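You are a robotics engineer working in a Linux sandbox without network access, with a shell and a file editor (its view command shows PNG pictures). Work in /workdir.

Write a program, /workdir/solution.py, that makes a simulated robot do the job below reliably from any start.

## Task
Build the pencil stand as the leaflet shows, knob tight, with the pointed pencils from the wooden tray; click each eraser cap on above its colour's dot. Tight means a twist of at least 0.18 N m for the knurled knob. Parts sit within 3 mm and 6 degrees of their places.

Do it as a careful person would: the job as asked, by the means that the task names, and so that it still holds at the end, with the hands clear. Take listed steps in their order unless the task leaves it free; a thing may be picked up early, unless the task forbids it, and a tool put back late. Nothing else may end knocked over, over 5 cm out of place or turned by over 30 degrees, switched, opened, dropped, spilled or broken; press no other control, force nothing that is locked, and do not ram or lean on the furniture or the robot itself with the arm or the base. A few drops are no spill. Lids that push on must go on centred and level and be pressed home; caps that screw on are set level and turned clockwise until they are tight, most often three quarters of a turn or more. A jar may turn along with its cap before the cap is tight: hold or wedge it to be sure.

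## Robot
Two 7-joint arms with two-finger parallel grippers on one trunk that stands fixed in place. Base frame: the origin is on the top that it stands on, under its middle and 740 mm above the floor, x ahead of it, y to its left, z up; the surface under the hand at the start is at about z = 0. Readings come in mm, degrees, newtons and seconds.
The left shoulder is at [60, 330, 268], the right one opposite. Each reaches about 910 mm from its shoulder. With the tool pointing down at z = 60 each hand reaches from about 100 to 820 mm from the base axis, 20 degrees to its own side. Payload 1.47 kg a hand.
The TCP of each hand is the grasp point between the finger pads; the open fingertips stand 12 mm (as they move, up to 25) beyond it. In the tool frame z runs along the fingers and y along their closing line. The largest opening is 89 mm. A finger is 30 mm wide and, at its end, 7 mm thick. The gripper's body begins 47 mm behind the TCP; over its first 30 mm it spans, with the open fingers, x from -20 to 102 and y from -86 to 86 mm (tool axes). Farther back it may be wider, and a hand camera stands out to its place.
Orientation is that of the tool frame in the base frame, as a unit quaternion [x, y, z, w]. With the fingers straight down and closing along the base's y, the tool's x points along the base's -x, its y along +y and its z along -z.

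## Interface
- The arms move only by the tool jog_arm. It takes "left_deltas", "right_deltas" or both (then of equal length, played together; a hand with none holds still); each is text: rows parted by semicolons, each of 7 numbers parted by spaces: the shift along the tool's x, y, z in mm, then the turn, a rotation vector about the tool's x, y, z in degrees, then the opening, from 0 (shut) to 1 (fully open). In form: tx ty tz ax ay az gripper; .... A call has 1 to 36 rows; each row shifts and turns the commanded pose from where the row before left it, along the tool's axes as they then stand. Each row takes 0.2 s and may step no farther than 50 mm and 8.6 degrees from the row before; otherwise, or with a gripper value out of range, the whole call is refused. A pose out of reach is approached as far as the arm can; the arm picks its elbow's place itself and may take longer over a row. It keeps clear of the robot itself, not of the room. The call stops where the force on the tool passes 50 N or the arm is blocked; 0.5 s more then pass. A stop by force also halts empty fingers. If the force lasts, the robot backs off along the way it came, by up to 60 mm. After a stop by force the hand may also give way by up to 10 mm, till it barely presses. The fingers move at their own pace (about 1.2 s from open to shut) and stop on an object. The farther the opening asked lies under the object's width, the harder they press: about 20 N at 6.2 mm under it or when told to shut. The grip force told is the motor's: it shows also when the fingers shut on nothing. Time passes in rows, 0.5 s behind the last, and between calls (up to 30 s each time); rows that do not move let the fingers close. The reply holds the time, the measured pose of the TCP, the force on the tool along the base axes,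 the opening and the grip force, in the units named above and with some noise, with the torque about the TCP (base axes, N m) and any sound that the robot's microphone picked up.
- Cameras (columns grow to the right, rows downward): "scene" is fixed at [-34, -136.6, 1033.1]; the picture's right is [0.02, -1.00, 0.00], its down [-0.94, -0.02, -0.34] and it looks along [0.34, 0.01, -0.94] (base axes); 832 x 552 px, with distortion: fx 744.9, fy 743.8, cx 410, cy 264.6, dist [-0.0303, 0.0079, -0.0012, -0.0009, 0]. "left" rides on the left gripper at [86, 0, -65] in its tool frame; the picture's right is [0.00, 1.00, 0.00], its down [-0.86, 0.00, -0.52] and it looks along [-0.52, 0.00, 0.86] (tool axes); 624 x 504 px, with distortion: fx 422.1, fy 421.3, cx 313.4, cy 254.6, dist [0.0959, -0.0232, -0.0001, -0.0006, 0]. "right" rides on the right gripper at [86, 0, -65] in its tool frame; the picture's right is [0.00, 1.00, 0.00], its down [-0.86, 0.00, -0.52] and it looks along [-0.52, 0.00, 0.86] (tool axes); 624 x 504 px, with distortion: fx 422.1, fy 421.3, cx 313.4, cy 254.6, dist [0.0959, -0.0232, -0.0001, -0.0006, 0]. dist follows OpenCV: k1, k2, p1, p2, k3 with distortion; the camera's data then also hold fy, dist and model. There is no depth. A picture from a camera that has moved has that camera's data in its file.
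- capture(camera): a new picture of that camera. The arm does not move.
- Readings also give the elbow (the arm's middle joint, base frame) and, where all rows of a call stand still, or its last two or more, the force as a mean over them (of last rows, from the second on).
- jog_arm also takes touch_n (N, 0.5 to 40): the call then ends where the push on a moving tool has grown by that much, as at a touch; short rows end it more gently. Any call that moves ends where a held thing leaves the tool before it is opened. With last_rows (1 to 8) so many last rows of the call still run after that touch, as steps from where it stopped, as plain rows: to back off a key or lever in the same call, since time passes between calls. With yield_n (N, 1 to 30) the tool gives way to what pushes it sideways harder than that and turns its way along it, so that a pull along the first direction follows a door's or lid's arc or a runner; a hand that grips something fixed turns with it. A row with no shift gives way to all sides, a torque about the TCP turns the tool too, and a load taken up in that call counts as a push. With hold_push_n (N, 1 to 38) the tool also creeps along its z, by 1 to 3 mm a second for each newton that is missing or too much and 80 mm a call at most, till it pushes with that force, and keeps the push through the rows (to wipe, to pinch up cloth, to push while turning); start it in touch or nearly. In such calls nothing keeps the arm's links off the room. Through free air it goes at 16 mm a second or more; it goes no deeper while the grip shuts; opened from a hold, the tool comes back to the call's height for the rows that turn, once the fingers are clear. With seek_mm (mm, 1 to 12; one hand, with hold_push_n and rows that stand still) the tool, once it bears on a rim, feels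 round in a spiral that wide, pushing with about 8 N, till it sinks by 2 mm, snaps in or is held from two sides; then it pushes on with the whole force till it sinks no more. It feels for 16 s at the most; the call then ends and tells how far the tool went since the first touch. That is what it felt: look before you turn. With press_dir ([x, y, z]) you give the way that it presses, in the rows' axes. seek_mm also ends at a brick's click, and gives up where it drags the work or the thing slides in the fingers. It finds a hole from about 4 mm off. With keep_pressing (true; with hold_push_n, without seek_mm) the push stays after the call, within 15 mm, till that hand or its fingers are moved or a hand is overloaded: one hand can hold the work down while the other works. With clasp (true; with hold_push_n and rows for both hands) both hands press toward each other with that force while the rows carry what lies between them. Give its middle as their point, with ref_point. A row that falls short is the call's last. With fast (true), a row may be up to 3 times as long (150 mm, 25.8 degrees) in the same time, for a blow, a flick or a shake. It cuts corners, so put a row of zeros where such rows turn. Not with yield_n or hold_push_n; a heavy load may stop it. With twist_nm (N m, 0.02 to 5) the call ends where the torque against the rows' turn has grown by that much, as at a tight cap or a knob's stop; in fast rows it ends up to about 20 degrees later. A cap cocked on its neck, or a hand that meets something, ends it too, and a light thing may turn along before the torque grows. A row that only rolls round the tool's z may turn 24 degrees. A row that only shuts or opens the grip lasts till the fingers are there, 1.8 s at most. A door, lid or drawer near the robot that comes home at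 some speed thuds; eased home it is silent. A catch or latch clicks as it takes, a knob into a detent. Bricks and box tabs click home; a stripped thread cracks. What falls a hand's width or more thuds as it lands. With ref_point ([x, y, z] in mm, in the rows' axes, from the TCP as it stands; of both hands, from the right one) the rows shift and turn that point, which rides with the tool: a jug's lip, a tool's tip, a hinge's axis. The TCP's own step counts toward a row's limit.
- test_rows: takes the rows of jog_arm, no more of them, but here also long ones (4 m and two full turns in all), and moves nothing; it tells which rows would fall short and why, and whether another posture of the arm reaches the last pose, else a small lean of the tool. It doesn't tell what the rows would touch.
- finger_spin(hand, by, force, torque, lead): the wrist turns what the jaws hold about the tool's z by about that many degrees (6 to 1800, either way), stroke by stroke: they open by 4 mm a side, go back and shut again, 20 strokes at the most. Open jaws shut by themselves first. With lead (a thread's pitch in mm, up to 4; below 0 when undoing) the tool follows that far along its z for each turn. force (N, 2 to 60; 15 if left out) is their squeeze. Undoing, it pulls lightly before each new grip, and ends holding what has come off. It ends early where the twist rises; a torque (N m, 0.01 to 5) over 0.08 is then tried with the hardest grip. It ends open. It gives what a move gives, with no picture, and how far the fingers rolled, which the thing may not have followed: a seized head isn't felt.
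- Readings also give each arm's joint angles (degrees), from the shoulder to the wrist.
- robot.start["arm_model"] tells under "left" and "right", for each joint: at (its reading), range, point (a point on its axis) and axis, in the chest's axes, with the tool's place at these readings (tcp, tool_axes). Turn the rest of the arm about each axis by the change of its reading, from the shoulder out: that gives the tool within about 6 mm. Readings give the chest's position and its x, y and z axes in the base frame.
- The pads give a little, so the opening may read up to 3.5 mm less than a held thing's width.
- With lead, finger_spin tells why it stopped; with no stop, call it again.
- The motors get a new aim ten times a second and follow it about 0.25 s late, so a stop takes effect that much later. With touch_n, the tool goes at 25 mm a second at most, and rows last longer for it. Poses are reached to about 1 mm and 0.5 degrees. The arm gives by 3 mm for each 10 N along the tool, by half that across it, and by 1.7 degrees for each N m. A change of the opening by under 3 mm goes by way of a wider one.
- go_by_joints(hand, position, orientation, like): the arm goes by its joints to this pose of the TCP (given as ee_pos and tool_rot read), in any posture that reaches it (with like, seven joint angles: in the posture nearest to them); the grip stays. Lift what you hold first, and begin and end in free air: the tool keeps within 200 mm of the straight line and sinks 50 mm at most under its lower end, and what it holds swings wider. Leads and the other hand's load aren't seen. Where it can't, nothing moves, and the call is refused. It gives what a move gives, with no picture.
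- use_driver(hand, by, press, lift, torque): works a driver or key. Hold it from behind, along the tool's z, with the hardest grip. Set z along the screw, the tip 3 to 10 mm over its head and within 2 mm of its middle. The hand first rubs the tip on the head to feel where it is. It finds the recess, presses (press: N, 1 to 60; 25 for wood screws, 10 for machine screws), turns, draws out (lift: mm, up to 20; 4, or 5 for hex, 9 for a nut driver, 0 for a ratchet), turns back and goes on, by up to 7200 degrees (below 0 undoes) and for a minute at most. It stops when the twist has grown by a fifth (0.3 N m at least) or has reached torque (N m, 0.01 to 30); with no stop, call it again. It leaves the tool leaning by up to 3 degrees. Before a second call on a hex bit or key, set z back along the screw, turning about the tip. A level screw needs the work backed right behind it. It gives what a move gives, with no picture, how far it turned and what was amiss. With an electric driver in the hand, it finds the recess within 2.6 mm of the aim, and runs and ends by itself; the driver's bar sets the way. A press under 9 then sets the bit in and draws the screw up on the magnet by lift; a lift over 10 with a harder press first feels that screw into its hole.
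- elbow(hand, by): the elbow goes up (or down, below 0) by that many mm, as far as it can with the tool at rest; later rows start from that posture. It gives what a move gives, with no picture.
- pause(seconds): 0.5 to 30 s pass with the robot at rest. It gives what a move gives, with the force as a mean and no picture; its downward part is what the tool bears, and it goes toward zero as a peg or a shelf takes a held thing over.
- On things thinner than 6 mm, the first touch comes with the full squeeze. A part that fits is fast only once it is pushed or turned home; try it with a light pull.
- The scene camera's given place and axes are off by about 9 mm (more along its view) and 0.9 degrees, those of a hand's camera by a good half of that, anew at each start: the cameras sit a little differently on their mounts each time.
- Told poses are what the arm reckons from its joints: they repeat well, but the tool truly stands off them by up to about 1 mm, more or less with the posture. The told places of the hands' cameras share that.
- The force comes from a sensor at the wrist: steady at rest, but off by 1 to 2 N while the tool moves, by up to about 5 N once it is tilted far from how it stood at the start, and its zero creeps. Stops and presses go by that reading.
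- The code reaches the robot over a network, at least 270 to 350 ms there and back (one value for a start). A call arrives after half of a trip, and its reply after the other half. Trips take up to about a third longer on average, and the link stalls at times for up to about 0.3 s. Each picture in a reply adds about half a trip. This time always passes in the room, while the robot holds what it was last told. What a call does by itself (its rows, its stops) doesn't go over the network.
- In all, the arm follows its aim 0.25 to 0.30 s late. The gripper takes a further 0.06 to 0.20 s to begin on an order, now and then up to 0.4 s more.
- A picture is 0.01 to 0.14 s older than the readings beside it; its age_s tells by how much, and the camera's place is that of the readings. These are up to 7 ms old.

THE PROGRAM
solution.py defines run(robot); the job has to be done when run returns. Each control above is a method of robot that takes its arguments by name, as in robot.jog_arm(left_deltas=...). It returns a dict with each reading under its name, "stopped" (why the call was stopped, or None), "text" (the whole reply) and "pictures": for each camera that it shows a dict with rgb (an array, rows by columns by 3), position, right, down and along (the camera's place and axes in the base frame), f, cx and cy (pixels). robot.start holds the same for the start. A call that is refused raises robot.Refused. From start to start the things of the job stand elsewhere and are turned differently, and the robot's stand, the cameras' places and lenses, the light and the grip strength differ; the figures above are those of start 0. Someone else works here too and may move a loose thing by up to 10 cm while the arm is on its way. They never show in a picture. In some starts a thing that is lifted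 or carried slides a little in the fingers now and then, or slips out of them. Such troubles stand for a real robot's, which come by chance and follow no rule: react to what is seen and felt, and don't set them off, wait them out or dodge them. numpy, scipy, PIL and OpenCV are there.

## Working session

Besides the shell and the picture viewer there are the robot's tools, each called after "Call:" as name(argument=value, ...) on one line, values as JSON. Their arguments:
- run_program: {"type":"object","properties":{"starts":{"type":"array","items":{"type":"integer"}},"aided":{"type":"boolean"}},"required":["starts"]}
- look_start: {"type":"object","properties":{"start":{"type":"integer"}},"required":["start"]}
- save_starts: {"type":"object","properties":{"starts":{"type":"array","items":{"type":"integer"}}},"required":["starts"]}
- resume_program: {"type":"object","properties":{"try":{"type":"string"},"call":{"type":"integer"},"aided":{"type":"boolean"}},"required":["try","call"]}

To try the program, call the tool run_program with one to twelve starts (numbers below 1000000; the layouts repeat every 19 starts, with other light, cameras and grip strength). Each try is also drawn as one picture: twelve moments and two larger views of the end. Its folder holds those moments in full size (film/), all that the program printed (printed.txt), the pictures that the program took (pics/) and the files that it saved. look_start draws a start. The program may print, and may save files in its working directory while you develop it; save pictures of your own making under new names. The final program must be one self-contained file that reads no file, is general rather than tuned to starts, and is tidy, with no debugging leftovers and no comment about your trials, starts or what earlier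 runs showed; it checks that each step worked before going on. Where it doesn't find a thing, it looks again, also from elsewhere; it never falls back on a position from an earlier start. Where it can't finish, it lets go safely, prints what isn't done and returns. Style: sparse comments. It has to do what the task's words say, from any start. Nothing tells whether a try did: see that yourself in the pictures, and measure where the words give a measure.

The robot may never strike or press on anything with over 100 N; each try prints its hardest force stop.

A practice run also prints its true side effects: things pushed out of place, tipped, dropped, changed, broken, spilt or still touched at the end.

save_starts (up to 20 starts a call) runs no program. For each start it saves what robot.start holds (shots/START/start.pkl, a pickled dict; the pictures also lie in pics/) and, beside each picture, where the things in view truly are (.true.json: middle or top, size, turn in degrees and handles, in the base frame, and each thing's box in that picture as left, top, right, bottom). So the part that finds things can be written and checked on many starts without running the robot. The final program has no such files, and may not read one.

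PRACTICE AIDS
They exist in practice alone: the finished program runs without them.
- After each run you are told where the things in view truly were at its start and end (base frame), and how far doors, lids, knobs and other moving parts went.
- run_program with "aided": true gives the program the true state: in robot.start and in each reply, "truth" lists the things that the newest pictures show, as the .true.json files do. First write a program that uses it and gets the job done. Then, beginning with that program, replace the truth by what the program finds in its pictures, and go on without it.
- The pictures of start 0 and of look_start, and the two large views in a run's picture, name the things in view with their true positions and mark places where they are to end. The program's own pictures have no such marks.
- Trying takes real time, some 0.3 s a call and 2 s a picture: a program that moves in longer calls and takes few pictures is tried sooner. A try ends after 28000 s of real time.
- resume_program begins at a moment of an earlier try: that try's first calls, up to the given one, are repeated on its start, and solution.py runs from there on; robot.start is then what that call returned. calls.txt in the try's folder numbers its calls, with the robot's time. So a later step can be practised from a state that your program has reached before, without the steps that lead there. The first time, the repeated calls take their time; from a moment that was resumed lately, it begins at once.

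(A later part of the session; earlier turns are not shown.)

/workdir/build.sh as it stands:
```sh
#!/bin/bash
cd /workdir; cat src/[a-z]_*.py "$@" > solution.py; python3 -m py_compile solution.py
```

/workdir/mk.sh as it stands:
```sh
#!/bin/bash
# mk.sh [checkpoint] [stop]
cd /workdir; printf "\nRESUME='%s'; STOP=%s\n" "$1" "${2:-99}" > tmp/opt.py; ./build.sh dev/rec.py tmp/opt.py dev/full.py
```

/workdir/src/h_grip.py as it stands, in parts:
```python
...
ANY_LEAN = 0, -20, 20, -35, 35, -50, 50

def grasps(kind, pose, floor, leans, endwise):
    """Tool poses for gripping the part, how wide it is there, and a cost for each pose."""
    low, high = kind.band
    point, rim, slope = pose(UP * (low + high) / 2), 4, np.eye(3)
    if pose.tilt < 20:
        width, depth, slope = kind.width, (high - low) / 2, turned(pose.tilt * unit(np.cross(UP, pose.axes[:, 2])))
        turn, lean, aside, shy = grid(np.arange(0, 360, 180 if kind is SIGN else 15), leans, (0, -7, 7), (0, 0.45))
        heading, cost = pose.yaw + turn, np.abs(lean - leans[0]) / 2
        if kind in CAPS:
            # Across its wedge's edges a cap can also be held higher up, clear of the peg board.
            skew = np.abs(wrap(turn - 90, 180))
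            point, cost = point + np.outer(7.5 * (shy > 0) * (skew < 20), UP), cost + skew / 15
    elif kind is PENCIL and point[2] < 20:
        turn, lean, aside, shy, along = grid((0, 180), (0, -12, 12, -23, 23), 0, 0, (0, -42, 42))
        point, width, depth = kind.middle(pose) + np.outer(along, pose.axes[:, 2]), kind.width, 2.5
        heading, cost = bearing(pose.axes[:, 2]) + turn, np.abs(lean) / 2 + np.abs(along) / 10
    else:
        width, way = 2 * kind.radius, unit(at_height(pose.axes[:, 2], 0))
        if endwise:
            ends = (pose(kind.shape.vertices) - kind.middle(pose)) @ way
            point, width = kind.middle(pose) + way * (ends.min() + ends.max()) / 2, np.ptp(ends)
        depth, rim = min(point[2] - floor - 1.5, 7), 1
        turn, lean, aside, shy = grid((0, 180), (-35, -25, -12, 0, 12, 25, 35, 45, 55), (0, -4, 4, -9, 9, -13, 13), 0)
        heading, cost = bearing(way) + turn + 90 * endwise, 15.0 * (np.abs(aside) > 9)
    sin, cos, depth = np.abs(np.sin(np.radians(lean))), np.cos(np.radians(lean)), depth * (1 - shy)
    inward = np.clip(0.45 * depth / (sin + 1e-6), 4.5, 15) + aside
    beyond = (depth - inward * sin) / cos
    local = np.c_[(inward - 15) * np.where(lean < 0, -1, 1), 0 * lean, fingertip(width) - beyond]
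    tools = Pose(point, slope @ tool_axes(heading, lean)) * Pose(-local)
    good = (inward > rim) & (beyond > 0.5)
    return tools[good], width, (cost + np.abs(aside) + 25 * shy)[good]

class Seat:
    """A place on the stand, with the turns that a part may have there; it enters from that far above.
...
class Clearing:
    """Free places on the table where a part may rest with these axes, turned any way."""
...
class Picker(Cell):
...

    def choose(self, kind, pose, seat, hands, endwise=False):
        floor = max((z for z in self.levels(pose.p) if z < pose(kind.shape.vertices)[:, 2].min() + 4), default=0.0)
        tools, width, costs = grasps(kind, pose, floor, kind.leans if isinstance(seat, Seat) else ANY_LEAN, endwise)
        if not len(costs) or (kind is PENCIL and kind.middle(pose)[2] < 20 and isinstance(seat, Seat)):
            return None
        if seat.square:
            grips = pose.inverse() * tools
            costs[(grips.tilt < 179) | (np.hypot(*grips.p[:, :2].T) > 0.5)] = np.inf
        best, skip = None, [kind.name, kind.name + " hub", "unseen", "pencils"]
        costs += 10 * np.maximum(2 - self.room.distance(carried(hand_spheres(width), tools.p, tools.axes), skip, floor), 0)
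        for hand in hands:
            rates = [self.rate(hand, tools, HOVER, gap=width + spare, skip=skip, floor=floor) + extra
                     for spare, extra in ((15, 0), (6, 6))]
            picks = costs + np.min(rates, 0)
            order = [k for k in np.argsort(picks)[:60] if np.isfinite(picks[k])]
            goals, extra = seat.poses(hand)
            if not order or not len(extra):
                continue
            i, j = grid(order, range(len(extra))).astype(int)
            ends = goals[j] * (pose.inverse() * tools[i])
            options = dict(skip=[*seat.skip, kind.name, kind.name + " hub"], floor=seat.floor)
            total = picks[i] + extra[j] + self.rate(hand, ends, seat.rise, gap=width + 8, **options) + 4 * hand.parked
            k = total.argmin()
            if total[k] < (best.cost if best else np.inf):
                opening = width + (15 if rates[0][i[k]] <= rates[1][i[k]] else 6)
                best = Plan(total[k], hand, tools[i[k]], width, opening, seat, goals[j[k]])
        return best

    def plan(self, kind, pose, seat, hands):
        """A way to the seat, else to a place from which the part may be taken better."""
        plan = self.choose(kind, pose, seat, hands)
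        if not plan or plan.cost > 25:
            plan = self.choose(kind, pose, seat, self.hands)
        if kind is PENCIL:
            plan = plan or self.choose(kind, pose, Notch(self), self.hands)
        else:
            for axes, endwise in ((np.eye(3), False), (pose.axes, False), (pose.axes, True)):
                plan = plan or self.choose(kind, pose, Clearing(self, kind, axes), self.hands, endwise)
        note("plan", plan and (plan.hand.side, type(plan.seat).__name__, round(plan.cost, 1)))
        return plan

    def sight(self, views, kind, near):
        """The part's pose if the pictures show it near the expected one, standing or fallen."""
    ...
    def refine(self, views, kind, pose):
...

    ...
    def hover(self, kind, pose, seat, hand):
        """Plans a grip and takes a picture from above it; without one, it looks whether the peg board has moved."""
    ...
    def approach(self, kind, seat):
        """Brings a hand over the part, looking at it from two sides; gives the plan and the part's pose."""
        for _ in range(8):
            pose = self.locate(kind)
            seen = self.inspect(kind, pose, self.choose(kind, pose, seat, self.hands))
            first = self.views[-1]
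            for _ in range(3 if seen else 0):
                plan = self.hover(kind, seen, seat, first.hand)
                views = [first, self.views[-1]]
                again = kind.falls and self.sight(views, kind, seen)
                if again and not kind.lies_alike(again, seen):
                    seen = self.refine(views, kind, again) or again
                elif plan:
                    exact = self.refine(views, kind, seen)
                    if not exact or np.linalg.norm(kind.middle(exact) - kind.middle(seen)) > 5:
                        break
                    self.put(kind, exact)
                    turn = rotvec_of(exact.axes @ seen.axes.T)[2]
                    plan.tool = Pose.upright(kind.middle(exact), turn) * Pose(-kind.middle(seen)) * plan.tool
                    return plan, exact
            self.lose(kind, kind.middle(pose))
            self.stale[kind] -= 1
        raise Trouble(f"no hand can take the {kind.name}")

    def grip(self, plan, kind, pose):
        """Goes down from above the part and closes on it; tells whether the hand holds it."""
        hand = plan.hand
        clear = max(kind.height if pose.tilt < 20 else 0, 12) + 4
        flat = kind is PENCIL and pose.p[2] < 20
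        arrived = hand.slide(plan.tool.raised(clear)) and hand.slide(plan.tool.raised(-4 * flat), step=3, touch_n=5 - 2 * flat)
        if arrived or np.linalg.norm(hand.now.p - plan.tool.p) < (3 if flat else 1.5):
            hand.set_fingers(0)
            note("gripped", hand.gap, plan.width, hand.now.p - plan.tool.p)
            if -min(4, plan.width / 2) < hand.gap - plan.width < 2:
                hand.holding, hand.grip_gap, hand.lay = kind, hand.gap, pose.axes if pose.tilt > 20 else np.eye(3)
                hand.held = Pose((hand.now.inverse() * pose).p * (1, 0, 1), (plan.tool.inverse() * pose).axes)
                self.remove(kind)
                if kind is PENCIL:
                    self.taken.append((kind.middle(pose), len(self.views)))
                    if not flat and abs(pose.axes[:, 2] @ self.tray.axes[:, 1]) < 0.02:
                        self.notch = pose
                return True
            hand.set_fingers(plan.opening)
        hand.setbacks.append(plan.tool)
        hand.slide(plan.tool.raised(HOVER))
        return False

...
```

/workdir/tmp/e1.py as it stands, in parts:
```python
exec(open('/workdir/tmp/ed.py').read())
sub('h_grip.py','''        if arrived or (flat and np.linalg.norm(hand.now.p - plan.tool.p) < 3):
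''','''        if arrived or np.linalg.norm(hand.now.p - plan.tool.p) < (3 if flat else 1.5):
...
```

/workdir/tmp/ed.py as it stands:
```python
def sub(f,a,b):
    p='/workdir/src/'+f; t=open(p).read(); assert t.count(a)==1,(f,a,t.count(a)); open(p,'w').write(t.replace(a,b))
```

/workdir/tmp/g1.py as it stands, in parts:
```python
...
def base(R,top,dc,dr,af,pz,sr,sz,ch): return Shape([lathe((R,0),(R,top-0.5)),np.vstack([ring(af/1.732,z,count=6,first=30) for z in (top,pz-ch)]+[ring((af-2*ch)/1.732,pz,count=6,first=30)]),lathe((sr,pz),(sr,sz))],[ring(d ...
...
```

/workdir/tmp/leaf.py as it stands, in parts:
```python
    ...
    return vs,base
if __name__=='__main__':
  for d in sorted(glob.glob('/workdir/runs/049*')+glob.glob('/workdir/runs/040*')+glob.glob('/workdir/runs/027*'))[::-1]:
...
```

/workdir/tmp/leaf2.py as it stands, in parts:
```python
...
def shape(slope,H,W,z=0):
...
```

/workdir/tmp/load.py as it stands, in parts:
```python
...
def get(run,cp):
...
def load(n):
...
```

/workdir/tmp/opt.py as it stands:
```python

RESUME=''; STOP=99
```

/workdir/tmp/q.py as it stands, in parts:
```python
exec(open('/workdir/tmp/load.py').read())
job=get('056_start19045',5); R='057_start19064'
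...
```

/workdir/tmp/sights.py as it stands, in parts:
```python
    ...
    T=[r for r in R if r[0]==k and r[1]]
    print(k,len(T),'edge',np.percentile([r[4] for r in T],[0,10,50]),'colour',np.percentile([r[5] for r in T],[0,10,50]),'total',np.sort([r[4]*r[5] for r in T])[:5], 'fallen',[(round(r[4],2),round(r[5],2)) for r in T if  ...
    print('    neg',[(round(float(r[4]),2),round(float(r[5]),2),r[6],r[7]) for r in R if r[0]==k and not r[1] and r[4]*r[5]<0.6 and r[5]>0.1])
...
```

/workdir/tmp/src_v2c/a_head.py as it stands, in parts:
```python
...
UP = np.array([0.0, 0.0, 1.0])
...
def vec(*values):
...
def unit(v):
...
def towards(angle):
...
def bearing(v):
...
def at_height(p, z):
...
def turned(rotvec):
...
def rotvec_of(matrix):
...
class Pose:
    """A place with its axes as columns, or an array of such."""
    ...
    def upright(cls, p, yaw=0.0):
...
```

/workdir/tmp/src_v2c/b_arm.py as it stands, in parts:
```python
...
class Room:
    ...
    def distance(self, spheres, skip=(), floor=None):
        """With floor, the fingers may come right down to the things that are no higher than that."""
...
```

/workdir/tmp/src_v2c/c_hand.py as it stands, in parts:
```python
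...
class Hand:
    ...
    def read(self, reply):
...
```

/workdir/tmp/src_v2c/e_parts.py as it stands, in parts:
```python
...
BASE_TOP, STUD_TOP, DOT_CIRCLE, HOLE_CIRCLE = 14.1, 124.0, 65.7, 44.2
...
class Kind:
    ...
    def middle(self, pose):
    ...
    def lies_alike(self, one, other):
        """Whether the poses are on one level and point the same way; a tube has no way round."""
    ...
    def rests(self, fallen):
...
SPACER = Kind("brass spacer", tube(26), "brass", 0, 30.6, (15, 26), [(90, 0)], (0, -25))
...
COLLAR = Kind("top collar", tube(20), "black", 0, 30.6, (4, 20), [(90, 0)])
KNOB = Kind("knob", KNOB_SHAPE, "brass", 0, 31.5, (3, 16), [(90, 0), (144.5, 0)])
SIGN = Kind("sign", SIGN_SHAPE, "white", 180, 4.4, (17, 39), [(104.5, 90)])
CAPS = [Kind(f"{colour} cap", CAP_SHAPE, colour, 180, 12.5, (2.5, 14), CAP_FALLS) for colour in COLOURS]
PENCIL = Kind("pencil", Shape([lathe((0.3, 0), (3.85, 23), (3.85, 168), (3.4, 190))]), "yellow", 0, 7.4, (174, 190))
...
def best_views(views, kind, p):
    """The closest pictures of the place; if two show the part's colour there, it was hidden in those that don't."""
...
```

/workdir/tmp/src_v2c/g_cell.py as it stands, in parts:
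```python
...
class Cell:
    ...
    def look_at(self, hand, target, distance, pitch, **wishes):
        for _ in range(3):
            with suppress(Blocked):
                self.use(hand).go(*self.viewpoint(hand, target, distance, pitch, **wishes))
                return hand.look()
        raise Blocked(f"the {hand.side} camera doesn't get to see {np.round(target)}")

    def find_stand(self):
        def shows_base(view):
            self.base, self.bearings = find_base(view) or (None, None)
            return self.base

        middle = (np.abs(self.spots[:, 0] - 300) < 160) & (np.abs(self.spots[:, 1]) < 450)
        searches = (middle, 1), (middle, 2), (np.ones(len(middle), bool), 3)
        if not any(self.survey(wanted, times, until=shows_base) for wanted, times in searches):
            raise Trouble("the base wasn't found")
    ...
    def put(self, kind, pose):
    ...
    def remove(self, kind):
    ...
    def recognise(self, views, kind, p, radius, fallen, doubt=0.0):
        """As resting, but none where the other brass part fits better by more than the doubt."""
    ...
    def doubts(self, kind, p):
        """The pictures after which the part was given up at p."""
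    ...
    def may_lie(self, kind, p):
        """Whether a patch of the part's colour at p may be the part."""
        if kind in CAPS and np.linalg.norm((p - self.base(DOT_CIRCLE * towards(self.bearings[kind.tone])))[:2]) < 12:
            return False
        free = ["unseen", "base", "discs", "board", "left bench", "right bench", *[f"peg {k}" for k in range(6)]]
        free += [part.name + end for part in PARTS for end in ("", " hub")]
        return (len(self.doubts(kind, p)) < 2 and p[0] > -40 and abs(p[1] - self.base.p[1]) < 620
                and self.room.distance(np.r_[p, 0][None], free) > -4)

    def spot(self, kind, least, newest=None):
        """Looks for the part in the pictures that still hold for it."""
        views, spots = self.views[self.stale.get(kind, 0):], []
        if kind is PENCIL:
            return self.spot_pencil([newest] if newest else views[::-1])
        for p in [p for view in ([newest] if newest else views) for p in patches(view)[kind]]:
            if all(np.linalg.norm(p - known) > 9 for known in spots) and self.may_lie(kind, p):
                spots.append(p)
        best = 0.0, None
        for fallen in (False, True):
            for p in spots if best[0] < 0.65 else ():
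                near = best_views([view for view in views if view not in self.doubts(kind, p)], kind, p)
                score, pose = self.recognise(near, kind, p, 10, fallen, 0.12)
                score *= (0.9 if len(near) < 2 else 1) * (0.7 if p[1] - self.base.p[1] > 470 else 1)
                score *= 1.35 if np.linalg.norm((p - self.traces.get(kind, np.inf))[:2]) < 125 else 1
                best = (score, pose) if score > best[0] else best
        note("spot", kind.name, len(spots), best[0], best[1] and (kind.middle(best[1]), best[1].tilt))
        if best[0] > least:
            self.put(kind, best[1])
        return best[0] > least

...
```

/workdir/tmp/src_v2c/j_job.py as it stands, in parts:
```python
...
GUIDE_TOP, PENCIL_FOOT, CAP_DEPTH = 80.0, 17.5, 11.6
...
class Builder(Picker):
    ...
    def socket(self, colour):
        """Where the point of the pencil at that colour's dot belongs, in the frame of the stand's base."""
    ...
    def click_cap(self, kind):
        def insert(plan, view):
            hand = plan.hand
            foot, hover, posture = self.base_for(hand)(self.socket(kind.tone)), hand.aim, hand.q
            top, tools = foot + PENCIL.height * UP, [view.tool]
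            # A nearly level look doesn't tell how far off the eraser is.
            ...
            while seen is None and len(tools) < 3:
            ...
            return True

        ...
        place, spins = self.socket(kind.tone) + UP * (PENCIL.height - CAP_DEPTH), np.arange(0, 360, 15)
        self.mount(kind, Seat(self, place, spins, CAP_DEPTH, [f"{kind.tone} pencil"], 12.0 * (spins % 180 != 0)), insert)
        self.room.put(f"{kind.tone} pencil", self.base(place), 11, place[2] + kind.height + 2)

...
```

```bash
cd /workdir && python3 - <<'E'
exec(open('/workdir/tmp/ed.py').read())
sub('h_grip.py',"""            for _ in range(3 if seen else 0):
                plan = self.hover(kind, seen, seat, first.hand)
                views = [first, self.views[-1]]
                again = kind.falls and self.sight(views, kind, seen)
                if again and not kind.lies_alike(again, seen):
                    seen = self.refine(views, kind, again) or again
                elif plan:
                    exact = self.refine(views, kind, seen)
                    if not exact or np.linalg.norm(kind.middle(exact) - kind.middle(seen)) > 5:
                        break
                    self.put(kind, exact)
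                    turn = rotvec_of(exact.axes @ seen.axes.T)[2]
                    plan.tool = Pose.upright(kind.middle(exact), turn) * Pose(-kind.middle(seen)) * plan.tool
                    return plan, exact
""","""            for _ in range(3):
                if not seen:
                    break
                plan = self.hover(kind, seen, seat, first.hand)
                views = [first, self.views[-1]]
                again = self.sight(views, kind, seen) if kind.falls else seen
                exact = plan and again and kind.lies_alike(again, seen) and self.refine(views, kind, seen)
                if exact and np.linalg.norm(kind.middle(exact) - kind.middle(seen)) < 5:
                    self.put(kind, exact)
                    turn = rotvec_of(exact.axes @ seen.axes.T)[2]
                    plan.tool = Pose.upright(kind.middle(exact), turn) * Pose(-kind.middle(seen)) * plan.tool
                    return plan, exact
                seen = again and self.refine(views, kind, again)
""")
sub('h_grip.py',"""            for axes, endwise in ((np.eye(3), False), (pose.axes, False), (pose.axes, True)):
""","""            # What lies upside down is turned over in two goes.
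            sideways = [turned((90 - pose.tilt) * unit(np.cross(UP, pose.axes[:, 2]))) @ pose.axes] * (pose.tilt > 120)
            for axes, endwise in [*[(axes, False) for axes in (np.eye(3), *sideways, pose.axes)], (pose.axes, True)]:
""")
sub('g_cell.py',"""        return (len(self.doubts(kind, p)) < 2 and p[0] > -40 and abs(p[1] - self.base.p[1]) < 620
                and self.room.distance(np.r_[p, 0][None], free) > -4)
""","""        return p[0] > -40 and abs(p[1] - self.base.p[1]) < 620 and self.room.distance(np.r_[p, 0][None], free) > -4
""")
sub('g_cell.py',"""                near = best_views([view for view in views if view not in self.doubts(kind, p)], kind, p)
                score, pose = self.recognise(near, kind, p, 10, fallen, 0.12)
                score *= (0.9 if len(near) < 2 else 1) * (0.7 if p[1] - self.base.p[1] > 470 else 1)
""","""                doubts = self.doubts(kind, p)
                near = best_views([view for view in views if view not in doubts], kind, p)
                score, pose = self.recognise(near, kind, p, 10, fallen, 0.12)
                score *= (0.9 if len(near) < 2 else 1) * (0.7 if p[1] - self.base.p[1] > 470 else 1) * 0.77 ** len(doubts)
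""")
E
sed -i 's/\* (pose.tilt > 120)/* int(pose.tilt > 120)/' src/h_grip.py; ./mk.sh "" 99
cat > tmp/stress.py <<'E'
exec(open('/workdir/tmp/load.py').read())
import time
def note(*a): pass
def seat_for(job,kind):
    if kind in CAPS:
        place, spins = job.socket(kind.tone) + UP * (PENCIL.height - CAP_DEPTH), np.arange(0, 360, 15)
        return Seat(job, place, spins, CAP_DEPTH, [f"{kind.tone} pencil"], 12.0 * (spins % 180 != 0))
    if kind is KNOB: return Seat(job, 114 * UP, np.arange(0, 360, 15), 10, ["post"], square=True)
    if kind is SIGN: return Seat(job, at_height(job.guide.p, 130), job.guide.yaw + vec(0, 180), 9, ["post", "pin"])
    z={SPACER:42.,COLLAR:94.}[kind]
    return Seat(job, z * UP, np.arange(0, 360, 15), STUD_TOP - z, ["post"])
def samples(seed,count):
    rng=np.random.default_rng(seed); runs=sorted(os.path.basename(d) for d in glob.glob('/workdir/runs/05[46]_*'))
    for i in range(count):
        run=runs[rng.integers(len(runs))]; cp=int(rng.choice([2,4,5,7,14,15,16,17,18,19]))
        job=get(run,cp); kind={2:SPACER,4:COLLAR,5:KNOB,7:SIGN}.get(cp) or CAPS[cp-14]
        if kind not in job.places: continue
        home=job.places[kind].p; job.remove(kind); rests=kind.rests(True)
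        for _ in range(3000):
            p=at_height(home+(job.base.p-home)*rng.random()**2+rng.normal(0,55,3),0)
            pose=Pose(p)*rests[rng.integers(len(rests))]
            pts=pose(kind.shape.vertices); pts[:,2]=np.maximum(pts[:,2],.1)
            room=job.room; saved=dict(room.boxes)
            b=room.boxes['leaflet']; room.boxes['leaflet']=(b[0],b[1]-4)
            ds={n:room.distance(np.c_[pts,0*pts[:,0]],[m for m in [*room.boxes,*room.cylinders] if m!=n],0) for n in [*room.boxes,*room.cylinders] if n!='unseen'} if 0<room.distance(np.c_[pts,0*pts[:,0]],['unseen'],0)<3 else None
            room.boxes=saved
            if ds: break
        else: continue
        yield i,run,job,kind,pose,sorted(ds.items(),key=lambda e:e[1])[:2]
if __name__=='__main__':
    tot=collections.Counter() if 0 else {}
    for i,run,job,kind,pose,near in samples(int(sys.argv[1]),int(sys.argv[2])):
        t=time.process_time(); job.put(kind,pose); plan=job.plan(kind,pose,seat_for(job,kind),job.hands)
        key=('cap' if kind in CAPS else kind.name, type(plan.seat).__name__+(' %d'%(round(plan.goal.tilt/45)*45)) if plan else 'NONE'); tot[key]=tot.get(key,0)+1
        if not plan: print(i,run[-5:],kind.name,np.round(kind.middle(pose)),round(pose.tilt),round(bearing(pose.axes[:,2])),[(n,round(d)) for n,d in near],'%.1fs'%(time.process_time()-t),flush=True)
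    print(sorted(tot.items()))
E
export OMP_NUM_THREADS=1; (python3 tmp/stress.py 1 70 > tmp/s1.txt 2>&1 & python3 tmp/stress.py 2 70 > tmp/s2.txt 2>&1; wait); cat tmp/s1.txt tmp/s2.txt | sed 's/np.float64//g'
```

```text
10 19040 orange cap [568. 336.   6.] 90 150 [('leaflet', 1), ('board', 98)] 0.7s
13 19039 purple cap [ 217. -280.    6.] 109 -135 [('base', 0), ('discs', 20)] 0.7s
20 19047 sign [547. 357.   7.] 104 -115 [('leaflet', 1), ('board', 28)] 0.5s
22 19045 top collar [ 123. -291.   15.] 90 -150 [('right', 3), ('base', 103)] 0.8s
52 19040 knob [333.   3.  12.] 145 135 [('tray', 1), ('base', 11)] 0.9s
59 19041 green cap [247. 243.   6.] 90 105 [('base', 1), ('discs', 21)] 0.6s
62 19049 blue cap [210. 134.   6.] 90 -105 [('base', 1), ('discs', 21)] 0.9s
67 19039 pink cap [ 278. -258.    6.] 90 15 [('base', 0), ('discs', 20)] 0.8s
[(('brass spacer', 'Clearing 90'), 7), (('brass spacer', 'Seat 0'), 4), (('cap', 'Clearing 90'), 16), (('cap', 'NONE'), 5), (('cap', 'Seat 0'), 10), (('knob', 'Clearing 0'), 3), (('knob', 'Clearing 135'), 3), (('knob', 'Clearing 90'), 4), (('knob', 'NONE'), 1), (('sign', 'Clearing 90'), 3), (('sign', 'NONE'), 1), (('sign', 'Seat 0'), 1), (('top collar', 'Clearing 90'), 4), (('top collar', 'NONE'), 1), (('top collar', 'Seat 0'), 7)]
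11 19034 green cap [246.  56.   6.] 90 105 [('base', 3), ('discs', 23)] 0.6s
14 19020 red cap [ 497. -227.    6.] 90 60 [('leaflet', 2), ('board', 43)] 0.7s
40 19042 pink cap [447. 131.   6.] 90 -60 [('board', 2), ('peg 3', 22)] 0.6s
46 19039 blue cap [ 307. -265.    6.] 90 180 [('base', 0), ('discs', 20)] 0.7s
48 19042 blue cap [86. 29.  6.] 90 -105 [('mast', 0), ('pole', 64)] 0.6s
56 19052 purple cap [411. 325.   6.] 90 -30 [('base', 3), ('discs', 23)] 0.6s
57 19049 red cap [452. 392.   6.] 90 90 [('board', 3), ('peg 2', 19)] 0.7s
61 19039 red cap [ 520. -179.    6.] 90 -165 [('leaflet', 1), ('board', 63)] 0.9s
65 19039 pink cap [ 205. -406.    6.] 109 -75 [('base', 2), ('discs', 22)] 0.7s
[(('brass spacer', 'Clearing 90'), 4), (('brass spacer', 'Seat 0'), 1), (('cap', 'Clearing 90'), 13), (('cap', 'NONE'), 9), (('cap', 'Seat 0'), 19), (('knob', 'Clearing 135'), 1), (('knob', 'Clearing 90'), 6), (('sign', 'Clearing 90'), 5), (('sign', 'Seat 0'), 5), (('top collar', 'Clearing 90'), 2), (('top collar', 'Seat 0'), 5)]
```

```bash
cd /workdir && python3 - <<'E'
exec(open('/workdir/tmp/ed.py').read())
sub('h_grip.py','''def grasps(kind, pose, floor, leans, endwise):
    """Tool poses for gripping the part, how wide it is there, and a cost for each pose."""''','''def grasps(kind, pose, floor, leans, askew):
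    """Tool poses for gripping the part, how wide it is there, and a cost for each pose.

    On a lying part the fingers close across it, or turned from that by askew.
    """''')
sub('h_grip.py',"""        width, way = 2 * kind.radius, unit(at_height(pose.axes[:, 2], 0))
        if endwise:
            ends = (pose(kind.shape.vertices) - kind.middle(pose)) @ way
            point, width = kind.middle(pose) + way * (ends.min() + ends.max()) / 2, np.ptp(ends)
""","""        width, way = 2 * kind.radius, bearing(pose.axes[:, 2]) + askew
        if askew:
            ends = (pose(kind.shape.vertices) - kind.middle(pose)) @ towards(way + 90)
            point, width = kind.middle(pose) + towards(way + 90) * (ends.min() + ends.max()) / 2, np.ptp(ends)
""")
sub('h_grip.py',"heading, cost = bearing(way) + turn + 90 * endwise, ","heading, cost = way + turn, ")
sub('h_grip.py',"def choose(self, kind, pose, seat, hands, endwise=False):","def choose(self, kind, pose, seat, hands, askew=0):")
sub('h_grip.py',"else ANY_LEAN, endwise)","else ANY_LEAN, askew)")
sub('h_grip.py',"""            for axes, endwise in [*[(axes, False) for axes in (np.eye(3), *sideways, pose.axes)], (pose.axes, True)]:
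                plan = plan or self.choose(kind, pose, Clearing(self, kind, axes), self.hands, endwise)
""","""            for axes in (np.eye(3), *sideways):
                plan = plan or self.choose(kind, pose, Clearing(self, kind, axes), self.hands)
            for askew in (0, 90, 15, -15, 75, -75, 30, -30, 60, -60, 45, -45):
                plan = plan or self.choose(kind, pose, Clearing(self, kind, pose.axes), self.hands, askew)
""")
sub('h_grip.py',"if -min(4, plan.width / 2) < hand.gap - plan.width < 2:","if min(plan.width, kind.width) - min(4, kind.width / 2) < hand.gap < plan.width + 2:")
E
./mk.sh "" 99;export OMP_NUM_THREADS=1; (python3 tmp/stress.py 1 70 > tmp/s1.txt 2>&1 & python3 tmp/stress.py 2 70 > tmp/s2.txt 2>&1; wait); cat tmp/s1.txt tmp/s2.txt | sed 's/np.float64//g'
```

```text
22 19045 top collar [ 123. -291.   15.] 90 -150 [('right', 3), ('base', 103)] 2.7s
[(('brass spacer', 'Clearing 90'), 7), (('brass spacer', 'Seat 0'), 4), (('cap', 'Clearing 90'), 21), (('cap', 'Seat 0'), 10), (('knob', 'Clearing 0'), 3), (('knob', 'Clearing 135'), 4), (('knob', 'Clearing 90'), 4), (('sign', 'Clearing 90'), 4), (('sign', 'Seat 0'), 1), (('top collar', 'Clearing 90'), 4), (('top collar', 'NONE'), 1), (('top collar', 'Seat 0'), 7)]
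[(('brass spacer', 'Clearing 90'), 4), (('brass spacer', 'Seat 0'), 1), (('cap', 'Clearing 90'), 22), (('cap', 'Seat 0'), 19), (('knob', 'Clearing 135'), 1), (('knob', 'Clearing 90'), 6), (('sign', 'Clearing 90'), 5), (('sign', 'Seat 0'), 5), (('top collar', 'Clearing 90'), 2), (('top collar', 'Seat 0'), 5)]
```

```bash
cd /workdir && wc -l src/*.py && cat final.sh mk.sh && cat dev/full.py
```

```text
  109 src/a_head.py
  149 src/b_arm.py
  197 src/c_hand.py
  281 src/d_view.py
  227 src/e_parts.py
  360 src/g_cell.py
  325 src/h_grip.py
  295 src/j_job.py
 1943 total
#!/bin/bash
cd /workdir
cat src/[a-z]_*.py | grep -vE '^\s*(note|truth)\(' > solution.py
python3 -m py_compile solution.py && ! grep -nE '\b(note|truth)\b' solution.py; wc -l solution.py; md5sum solution.py
#!/bin/bash
# mk.sh [checkpoint] [stop]
cd /workdir; printf "\nRESUME='%s'; STOP=%s\n" "$1" "${2:-99}" > tmp/opt.py; ./build.sh dev/rec.py tmp/opt.py dev/full.py

_attempt=Builder.attempt
def attempt(job,step,*a):
    def logged(*a):
        try: step(*a)
        except Exception: traceback.print_exc(file=LOG); raise
    return _attempt(job,logged,*a)
Builder.attempt=attempt
def run(robot):
    robot=Logged(robot); t0=time.time(); undone=[]
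    try:
        job=restore(robot,RESUME) if RESUME else Builder(robot)
        for h in job.hands if RESUME else ():
            if np.linalg.norm(h.now.p-robot.start[h.side+'_ee_pos'])>5: h.read(robot.start); h.aim=h.now; h.opening=h.gap; h.parked=False
        for n,(name,step,*args) in enumerate(job.steps()):
            if n<getattr(job,'done',0): continue
            log('STEP',n,name,'real %.0f cpu %.0f'%(time.time()-t0,time.process_time()))
            if not any(job.attempt(step,*args) for _ in range(2)):
                undone.append(name)
                if step!=job.click_cap: break
            job.done=n+1; checkpoint(job,str(n+1))
            if n+1==STOP: break
        job.withdraw()
        log('FINISHED real %.0f cpu %.0f'%(time.time()-t0,time.process_time()),'UNDONE %s'%undone if undone else ''); print('undone',undone)
    except Exception:
        traceback.print_exc(file=LOG); print("FAILED", traceback.format_exc().splitlines()[-1])
```

```bash
cd /workdir && cat src/h_grip.py
```

```text
# ---------------------------------------------------------------- taking parts

HOVER = 58.0
ANY_LEAN = 0, -20, 20, -35, 35, -50, 50


def grasps(kind, pose, floor, leans, askew):
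    """Tool poses for gripping the part, how wide it is there, and a cost for each pose.

    On a lying part the fingers close across it, or turned from that by askew.
    """
    low, high = kind.band
    point, rim, slope = pose(UP * (low + high) / 2), 4, np.eye(3)
    if pose.tilt < 20:
        width, depth, slope = kind.width, (high - low) / 2, turned(pose.tilt * unit(np.cross(UP, pose.axes[:, 2])))
        turn, lean, aside, shy = grid(np.arange(0, 360, 180 if kind is SIGN else 15), leans, (0, -7, 7), (0, 0.45))
        heading, cost = pose.yaw + turn, np.abs(lean - leans[0]) / 2
        if kind in CAPS:
            # Across its wedge's edges a cap can also be held higher up, clear of the peg board.
            skew = np.abs(wrap(turn - 90, 180))
            point, cost = point + np.outer(7.5 * (shy > 0) * (skew < 20), UP), cost + skew / 15
    elif kind is PENCIL and point[2] < 20:
        turn, lean, aside, shy, along = grid((0, 180), (0, -12, 12, -23, 23), 0, 0, (0, -42, 42))
        point, width, depth = kind.middle(pose) + np.outer(along, pose.axes[:, 2]), kind.width, 2.5
        heading, cost = bearing(pose.axes[:, 2]) + turn, np.abs(lean) / 2 + np.abs(along) / 10
    else:
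        width, way = 2 * kind.radius, bearing(pose.axes[:, 2]) + askew
        if askew:
            ends = (pose(kind.shape.vertices) - kind.middle(pose)) @ towards(way + 90)
            point, width = kind.middle(pose) + towards(way + 90) * (ends.min() + ends.max()) / 2, np.ptp(ends)
        depth, rim = min(point[2] - floor - 1.5, 7), 1
        turn, lean, aside, shy = grid((0, 180), (-35, -25, -12, 0, 12, 25, 35, 45, 55), (0, -4, 4, -9, 9, -13, 13), 0)
        heading, cost = way + turn, 15.0 * (np.abs(aside) > 9)
    sin, cos, depth = np.abs(np.sin(np.radians(lean))), np.cos(np.radians(lean)), depth * (1 - shy)
    inward = np.clip(0.45 * depth / (sin + 1e-6), 4.5, 15) + aside
    beyond = (depth - inward * sin) / cos
    local = np.c_[(inward - 15) * np.where(lean < 0, -1, 1), 0 * lean, fingertip(width) - beyond]
    tools = Pose(point, slope @ tool_axes(heading, lean)) * Pose(-local)
    good = (inward > rim) & (beyond > 0.5)
    return tools[good], width, (cost + np.abs(aside) + 25 * shy)[good]


class Seat:
    """A place on the stand, with the turns that a part may have there; it enters from that far above.

    If square, the tool's axis must be the part's.
    """

    def __init__(self, cell, place, spins, entry, skip=(), costs=0.0, square=False):
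        self.cell, self.place, self.spins, self.square = cell, place, np.array(spins, float), square
        self.costs, self.rise = costs + 0 * self.spins, entry + 26
        self.skip, self.floor = ["unseen", "base", "discs", *skip], None

    def poses(self, hand):
        return self.cell.base_for(hand) * Pose.upright(np.tile(self.place, (len(self.spins), 1)), self.spins), self.costs


class Clearing:
    """Free places on the table where a part may rest with these axes, turned any way."""

    square, rise, skip, floor = False, HOVER, ["unseen"], 0.0

    def __init__(self, cell, kind, axes):
        rest = kind.rest(axes)
        x, y, yaw = grid(np.arange(170, 500, 25), cell.base.p[1] + np.arange(-200, 330, 25), np.arange(0, 360, 30))
        poses = Pose.upright(np.c_[x, y, 0 * x], yaw) * rest
        points = poses.p[:, None] + poses.axes[:, None, :, 2] * np.linspace(0, kind.height, 9)[:, None]
        skip = ["unseen", kind.name, kind.name + " hub"]
        free = cell.room.distance(points @ np.diag((1, 1, 0, 0))[:3], skip, floor=0) - kind.radius
        costs = np.maximum(70 - free, 0) / 2 + np.hypot(x - 330, y) / 25
        best = [k for k in np.argsort(costs)[:96] if free[k] > 3]
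        self.goals, self.costs = poses[best], costs[best]

    def poses(self, hand):
        inward = unit(at_height(hand.chain.shoulder, 0) - self.goals.p)
        return self.goals, self.costs - 8 * (self.goals.axes[:, :, 2] * inward).sum(1)


class Notch:
    """The place in the tray from which the last pencil was taken."""

    square, rise, skip, floor = False, HOVER, ["unseen", "pencils", "tray"], 0.0

    def __init__(self, cell):
        self.pencil = cell.notch

    def poses(self, hand):
        if not self.pencil:
            return None, np.zeros(0)
        both = Pose([(0, 0, 0), PENCIL.height * UP], turned([(0, 0, 0), (180, 0, 0)]))
        return self.pencil * both, vec(0, 3)


class Plan:
    """How a hand takes a part, and the seat and the pose in which it is to end."""

    def __init__(self, cost, hand, tool, width, opening, seat, goal):
        self.cost, self.hand, self.tool, self.width, self.opening = cost, hand, tool, width, opening
        self.seat, self.goal = seat, goal


class Picker(Cell):
    """Finds, takes and puts down parts."""

    def rate(self, hand, tools, rise, **options):
        """A cost for the hand's standing at each pose and that far above it; infinite where it can't."""
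        _, first, same = np.unique(np.round(np.c_[tools.p, 50 * tools.axes.reshape(-1, 9)]), axis=0,
                                   return_index=True, return_inverse=True)
        q, ease, clear = hand.postures(tools[first], **options)
        good = (ease > 0) & (clear > 0)
        if good.any():
            above, reached = hand.chain.solve(tools[first][good].raised(rise), q[good])
            ease[good] = np.where(reached, np.minimum(ease[good], hand.chain.ease(above)), -99)
        cost = np.maximum(20 - ease, 0) / 2 + 2 * np.maximum(6 - clear, 0) ** 1.5 + np.maximum(15 - clear, 0) / 3
        cost += np.abs(q[:, 6]) / 60 + np.abs(q[:, 4]) / 15 + hand.dislike(tools[first])
        return np.where((ease > 0) & (clear > 0), cost, np.inf)[same.ravel()]

    def choose(self, kind, pose, seat, hands, askew=0):
        floor = max((z for z in self.levels(pose.p) if z < pose(kind.shape.vertices)[:, 2].min() + 4), default=0.0)
        tools, width, costs = grasps(kind, pose, floor, kind.leans if isinstance(seat, Seat) else ANY_LEAN, askew)
        if not len(costs) or (kind is PENCIL and kind.middle(pose)[2] < 20 and isinstance(seat, Seat)):
            return None
        if seat.square:
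            grips = pose.inverse() * tools
            costs[(grips.tilt < 179) | (np.hypot(*grips.p[:, :2].T) > 0.5)] = np.inf
        best, skip = None, [kind.name, kind.name + " hub", "unseen", "pencils"]
        costs += 10 * np.maximum(2 - self.room.distance(carried(hand_spheres(width), tools.p, tools.axes), skip, floor), 0)
        for hand in hands:
            rates = [self.rate(hand, tools, HOVER, gap=width + spare, skip=skip, floor=floor) + extra
                     for spare, extra in ((15, 0), (6, 6))]
            picks = costs + np.min(rates, 0)
            order = [k for k in np.argsort(picks)[:60] if np.isfinite(picks[k])]
            goals, extra = seat.poses(hand)
            if not order or not len(extra):
                continue
            i, j = grid(order, range(len(extra))).astype(int)
            ends = goals[j] * (pose.inverse() * tools[i])
            options = dict(skip=[*seat.skip, kind.name, kind.name + " hub"], floor=seat.floor)
            total = picks[i] + extra[j] + self.rate(hand, ends, seat.rise, gap=width + 8, **options) + 4 * hand.parked
            k = total.argmin()
            if total[k] < (best.cost if best else np.inf):
                opening = width + (15 if rates[0][i[k]] <= rates[1][i[k]] else 6)
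                best = Plan(total[k], hand, tools[i[k]], width, opening, seat, goals[j[k]])
        return best

    def plan(self, kind, pose, seat, hands):
        """A way to the seat, else to a place from which the part may be taken better."""
        plan = self.choose(kind, pose, seat, hands)
        if not plan or plan.cost > 25:
            plan = self.choose(kind, pose, seat, self.hands)
        if kind is PENCIL:
            plan = plan or self.choose(kind, pose, Notch(self), self.hands)
        else:
            # What lies upside down is turned over in two goes.
            sideways = [turned((90 - pose.tilt) * unit(np.cross(UP, pose.axes[:, 2]))) @ pose.axes] * int(pose.tilt > 120)
            for axes in (np.eye(3), *sideways):
                plan = plan or self.choose(kind, pose, Clearing(self, kind, axes), self.hands)
            for askew in (0, 90, 15, -15, 75, -75, 30, -30, 60, -60, 45, -45):
                plan = plan or self.choose(kind, pose, Clearing(self, kind, pose.axes), self.hands, askew)
        note("plan", plan and (plan.hand.side, type(plan.seat).__name__, round(plan.cost, 1)))
        return plan

    def sight(self, views, kind, near):
        """The part's pose if the pictures show it near the expected one, standing or fallen."""
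        middle, fallen = kind.middle(near), near.tilt > 20
        if kind is PENCIL:
            return next((pose for pose in self.pointed_pencils(views[-1]) if np.linalg.norm(kind.middle(pose) - middle) < 14), None)
        score, pose = self.recognise(views, kind, middle, 14, fallen)
        if score < 0.75 or fallen:
            other = self.recognise(views, kind, middle, 14, not fallen)
            score, pose = other if other[0] > score + 0.12 * (len(views) < 2) else (score, pose)
        note("sight", kind.name, len(views), score, pose and (pose.p, pose.tilt))
        if kind.radius > 50 and 0.15 < score < 0.7:
            return propped(views, kind, pose) or (pose if score > 0.42 else None)
        return pose if score > 0.42 else None

    def refine(self, views, kind, pose):
        spin = 8 if kind.period or pose.tilt > 20 else 0
        rise = 0 if kind is PENCIL and pose.p[2] < 20 else 0.4 * len(views) ** 2
        roll = 8 if kind in CAPS and pose.tilt > 20 and len(views) > 1 else 0
        pose, support = fit(views, kind.shape, pose, (3, 3, rise, roll, roll, spin), reaches=(6, 3, 2))
        note("refined", kind.name, kind.middle(pose), pose.yaw, pose.tilt, support); truth("", kind, pose)
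        return pose if support > 0.3 else None

    def inspect(self, kind, pose, plan):
        """Looks at the part closely, from another side than that of the planned grip; if need be, from a second one."""
        middle = kind.middle(pose)
        tools = [view.tool for view in self.doubts(kind, middle)] + ([plan.tool] if plan else [])
        hand = plan.hand if plan else self.nearest(middle)
        distance, period = (260, 180) if kind is PENCIL else (170 + 1.5 * kind.radius, 360)
        self.use(hand).set_fingers(FULL_GAP)
        for pitch in (14, 20) if kind is PENCIL else (42, 28):
            self.views.append(self.look_at(hand, middle, distance, pitch, unlike=tools, period=period))
            seen = self.sight(self.views[-1:], kind, pose)
            if seen:
                self.traces[kind] = kind.middle(seen)
                return self.refine(self.views[-1:], kind, seen) or seen
            if not self.views[-1].at(self.views[-1].mask(kind.tone), kind.shape.cover(self.views[-1], pose, 0)).any():
                break
            tools.append(self.views[-1].tool)
        return None

    def hover(self, kind, pose, seat, hand):
        """Plans a grip and takes a picture from above it; without one, it looks whether the peg board has moved."""
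        self.put(kind, pose)
        plan = self.plan(kind, pose, seat, [hand])
        if plan:
            self.use(plan.hand).set_fingers(plan.opening)
            plan.hand.go(plan.tool.raised(HOVER))
            self.views.append(plan.hand.look())
        else:
            self.views.append(self.look_at(hand, pose.p, 330, 14, unlike=[self.views[-1].tool]))
            self.spot_board(self.views[-1:])
        return plan

    def approach(self, kind, seat):
        """Brings a hand over the part, looking at it from two sides; gives the plan and the part's pose."""
        for _ in range(8):
            pose = self.locate(kind)
            seen = self.inspect(kind, pose, self.choose(kind, pose, seat, self.hands))
            first = self.views[-1]
            for _ in range(3):
                if not seen:
                    break
                plan = self.hover(kind, seen, seat, first.hand)
                views = [first, self.views[-1]]
                again = self.sight(views, kind, seen) if kind.falls else seen
                exact = plan and again and kind.lies_alike(again, seen) and self.refine(views, kind, seen)
                if exact and np.linalg.norm(kind.middle(exact) - kind.middle(seen)) < 5:
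                    self.put(kind, exact)
                    turn = rotvec_of(exact.axes @ seen.axes.T)[2]
                    plan.tool = Pose.upright(kind.middle(exact), turn) * Pose(-kind.middle(seen)) * plan.tool
                    return plan, exact
                seen = again and self.refine(views, kind, again)
            self.lose(kind, kind.middle(pose))
            self.stale[kind] -= 1
        raise Trouble(f"no hand can take the {kind.name}")

    def grip(self, plan, kind, pose):
        """Goes down from above the part and closes on it; tells whether the hand holds it."""
        hand = plan.hand
        clear = max(kind.height if pose.tilt < 20 else 0, 12) + 4
        flat = kind is PENCIL and pose.p[2] < 20
        arrived = hand.slide(plan.tool.raised(clear)) and hand.slide(plan.tool.raised(-4 * flat), step=3, touch_n=5 - 2 * flat)
        if arrived or np.linalg.norm(hand.now.p - plan.tool.p) < (3 if flat else 1.5):
            hand.set_fingers(0)
            note("gripped", hand.gap, plan.width, hand.now.p - plan.tool.p)
            if min(plan.width, kind.width) - min(4, kind.width / 2) < hand.gap < plan.width + 2:
                hand.holding, hand.grip_gap, hand.lay = kind, hand.gap, pose.axes if pose.tilt > 20 else np.eye(3)
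                hand.held = Pose((hand.now.inverse() * pose).p * (1, 0, 1), (plan.tool.inverse() * pose).axes)
                self.remove(kind)
                if kind is PENCIL:
                    self.taken.append((kind.middle(pose), len(self.views)))
                    if not flat and abs(pose.axes[:, 2] @ self.tray.axes[:, 1]) < 0.02:
                        self.notch = pose
                return True
            hand.set_fingers(plan.opening)
        hand.setbacks.append(plan.tool)
        hand.slide(plan.tool.raised(HOVER))
        return False

    def steady(self, view):
        """Whether the picture shows the held part where it was in the fingers."""
        hand, kind = view.hand, view.hand.holding
        if kind is PENCIL:
            truth("held", kind, hand.part(), hand)
            return True
        part, vertices = hand.part(), kind.shape.vertices
        pose, support = fit([view], kind.shape, part, (3, 1, 3, 1, 4, 1 if kind.period else 0),
                            reaches=(10, 5, 2.5, 2), frame=hand.now.axes)
        shifts = np.linalg.norm(view.project(pose(vertices)) - view.project(part(vertices)), axis=1)
        shift = np.mean(shifts / [view.scale(p) for p in part(vertices)])
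        note("in hand", (hand.now.inverse() * pose).p - hand.held.p, "shift", shift, "support", support, hand.gap)
        truth("held", kind, hand.part(), hand)
        return shift < 2 and support > 0.3

    def take(self, kind, seat):
        """Takes the part in a grip that suits the seat, and gives the plan for that."""
        for _ in range(7):
            try:
                plan, pose = self.approach(kind, seat)
            except Blocked:
                continue
            if self.grip(plan, kind, pose):
                plan.hand.slide(plan.tool.raised(HOVER))
                if self.steady(plan.hand.look()) and plan.seat is seat:
                    return plan
                self.put_down(plan.hand, None if plan.seat is seat else plan.goal)
        raise Trouble(f"the {kind.name} couldn't be gripped")

    def free_place(self, hand):
        """A pose in which the hand can set down what it holds."""
        for place in [Notch(self)] * (hand.holding is PENCIL) + [Clearing(self, hand.holding, hand.lay)]:
            goals, costs = place.poses(hand)
            if len(costs):
                costs = costs + self.rate(hand, goals * hand.held.inverse(), HOVER, gap=hand.gap + 8, skip=place.skip, floor=-2)
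            if np.isfinite(costs).any():
                return goals[costs.argmin()]
        raise Trouble(f"there is no room to put the {hand.holding.name} down")

    def put_down(self, hand, goal=None):
        """Sets the held part down, at a free place unless one is given."""
        kind = hand.holding
        for _ in range(4):
            goal = goal or self.free_place(hand)
            tool = goal * hand.held.inverse()
            note("PUT DOWN", kind.middle(goal), goal.tilt)
            try:
                hand.go(tool.raised(HOVER))
            except Blocked:
                goal = None
                continue
            hand.slide(tool.raised(-1 if kind is PENCIL else -3), step=3, touch_n=3)
            self.release(hand, HOVER)
            self.stale[kind] = len(self.views)
            self.put(kind, goal)
            return
        raise Trouble(f"there is no way to put the {kind.name} down")

    def release(self, hand, rise):
        hand.holding = None
        hand.set_fingers(hand.gap + 8)
        hand.slide(hand.aim.raised(rise))
```

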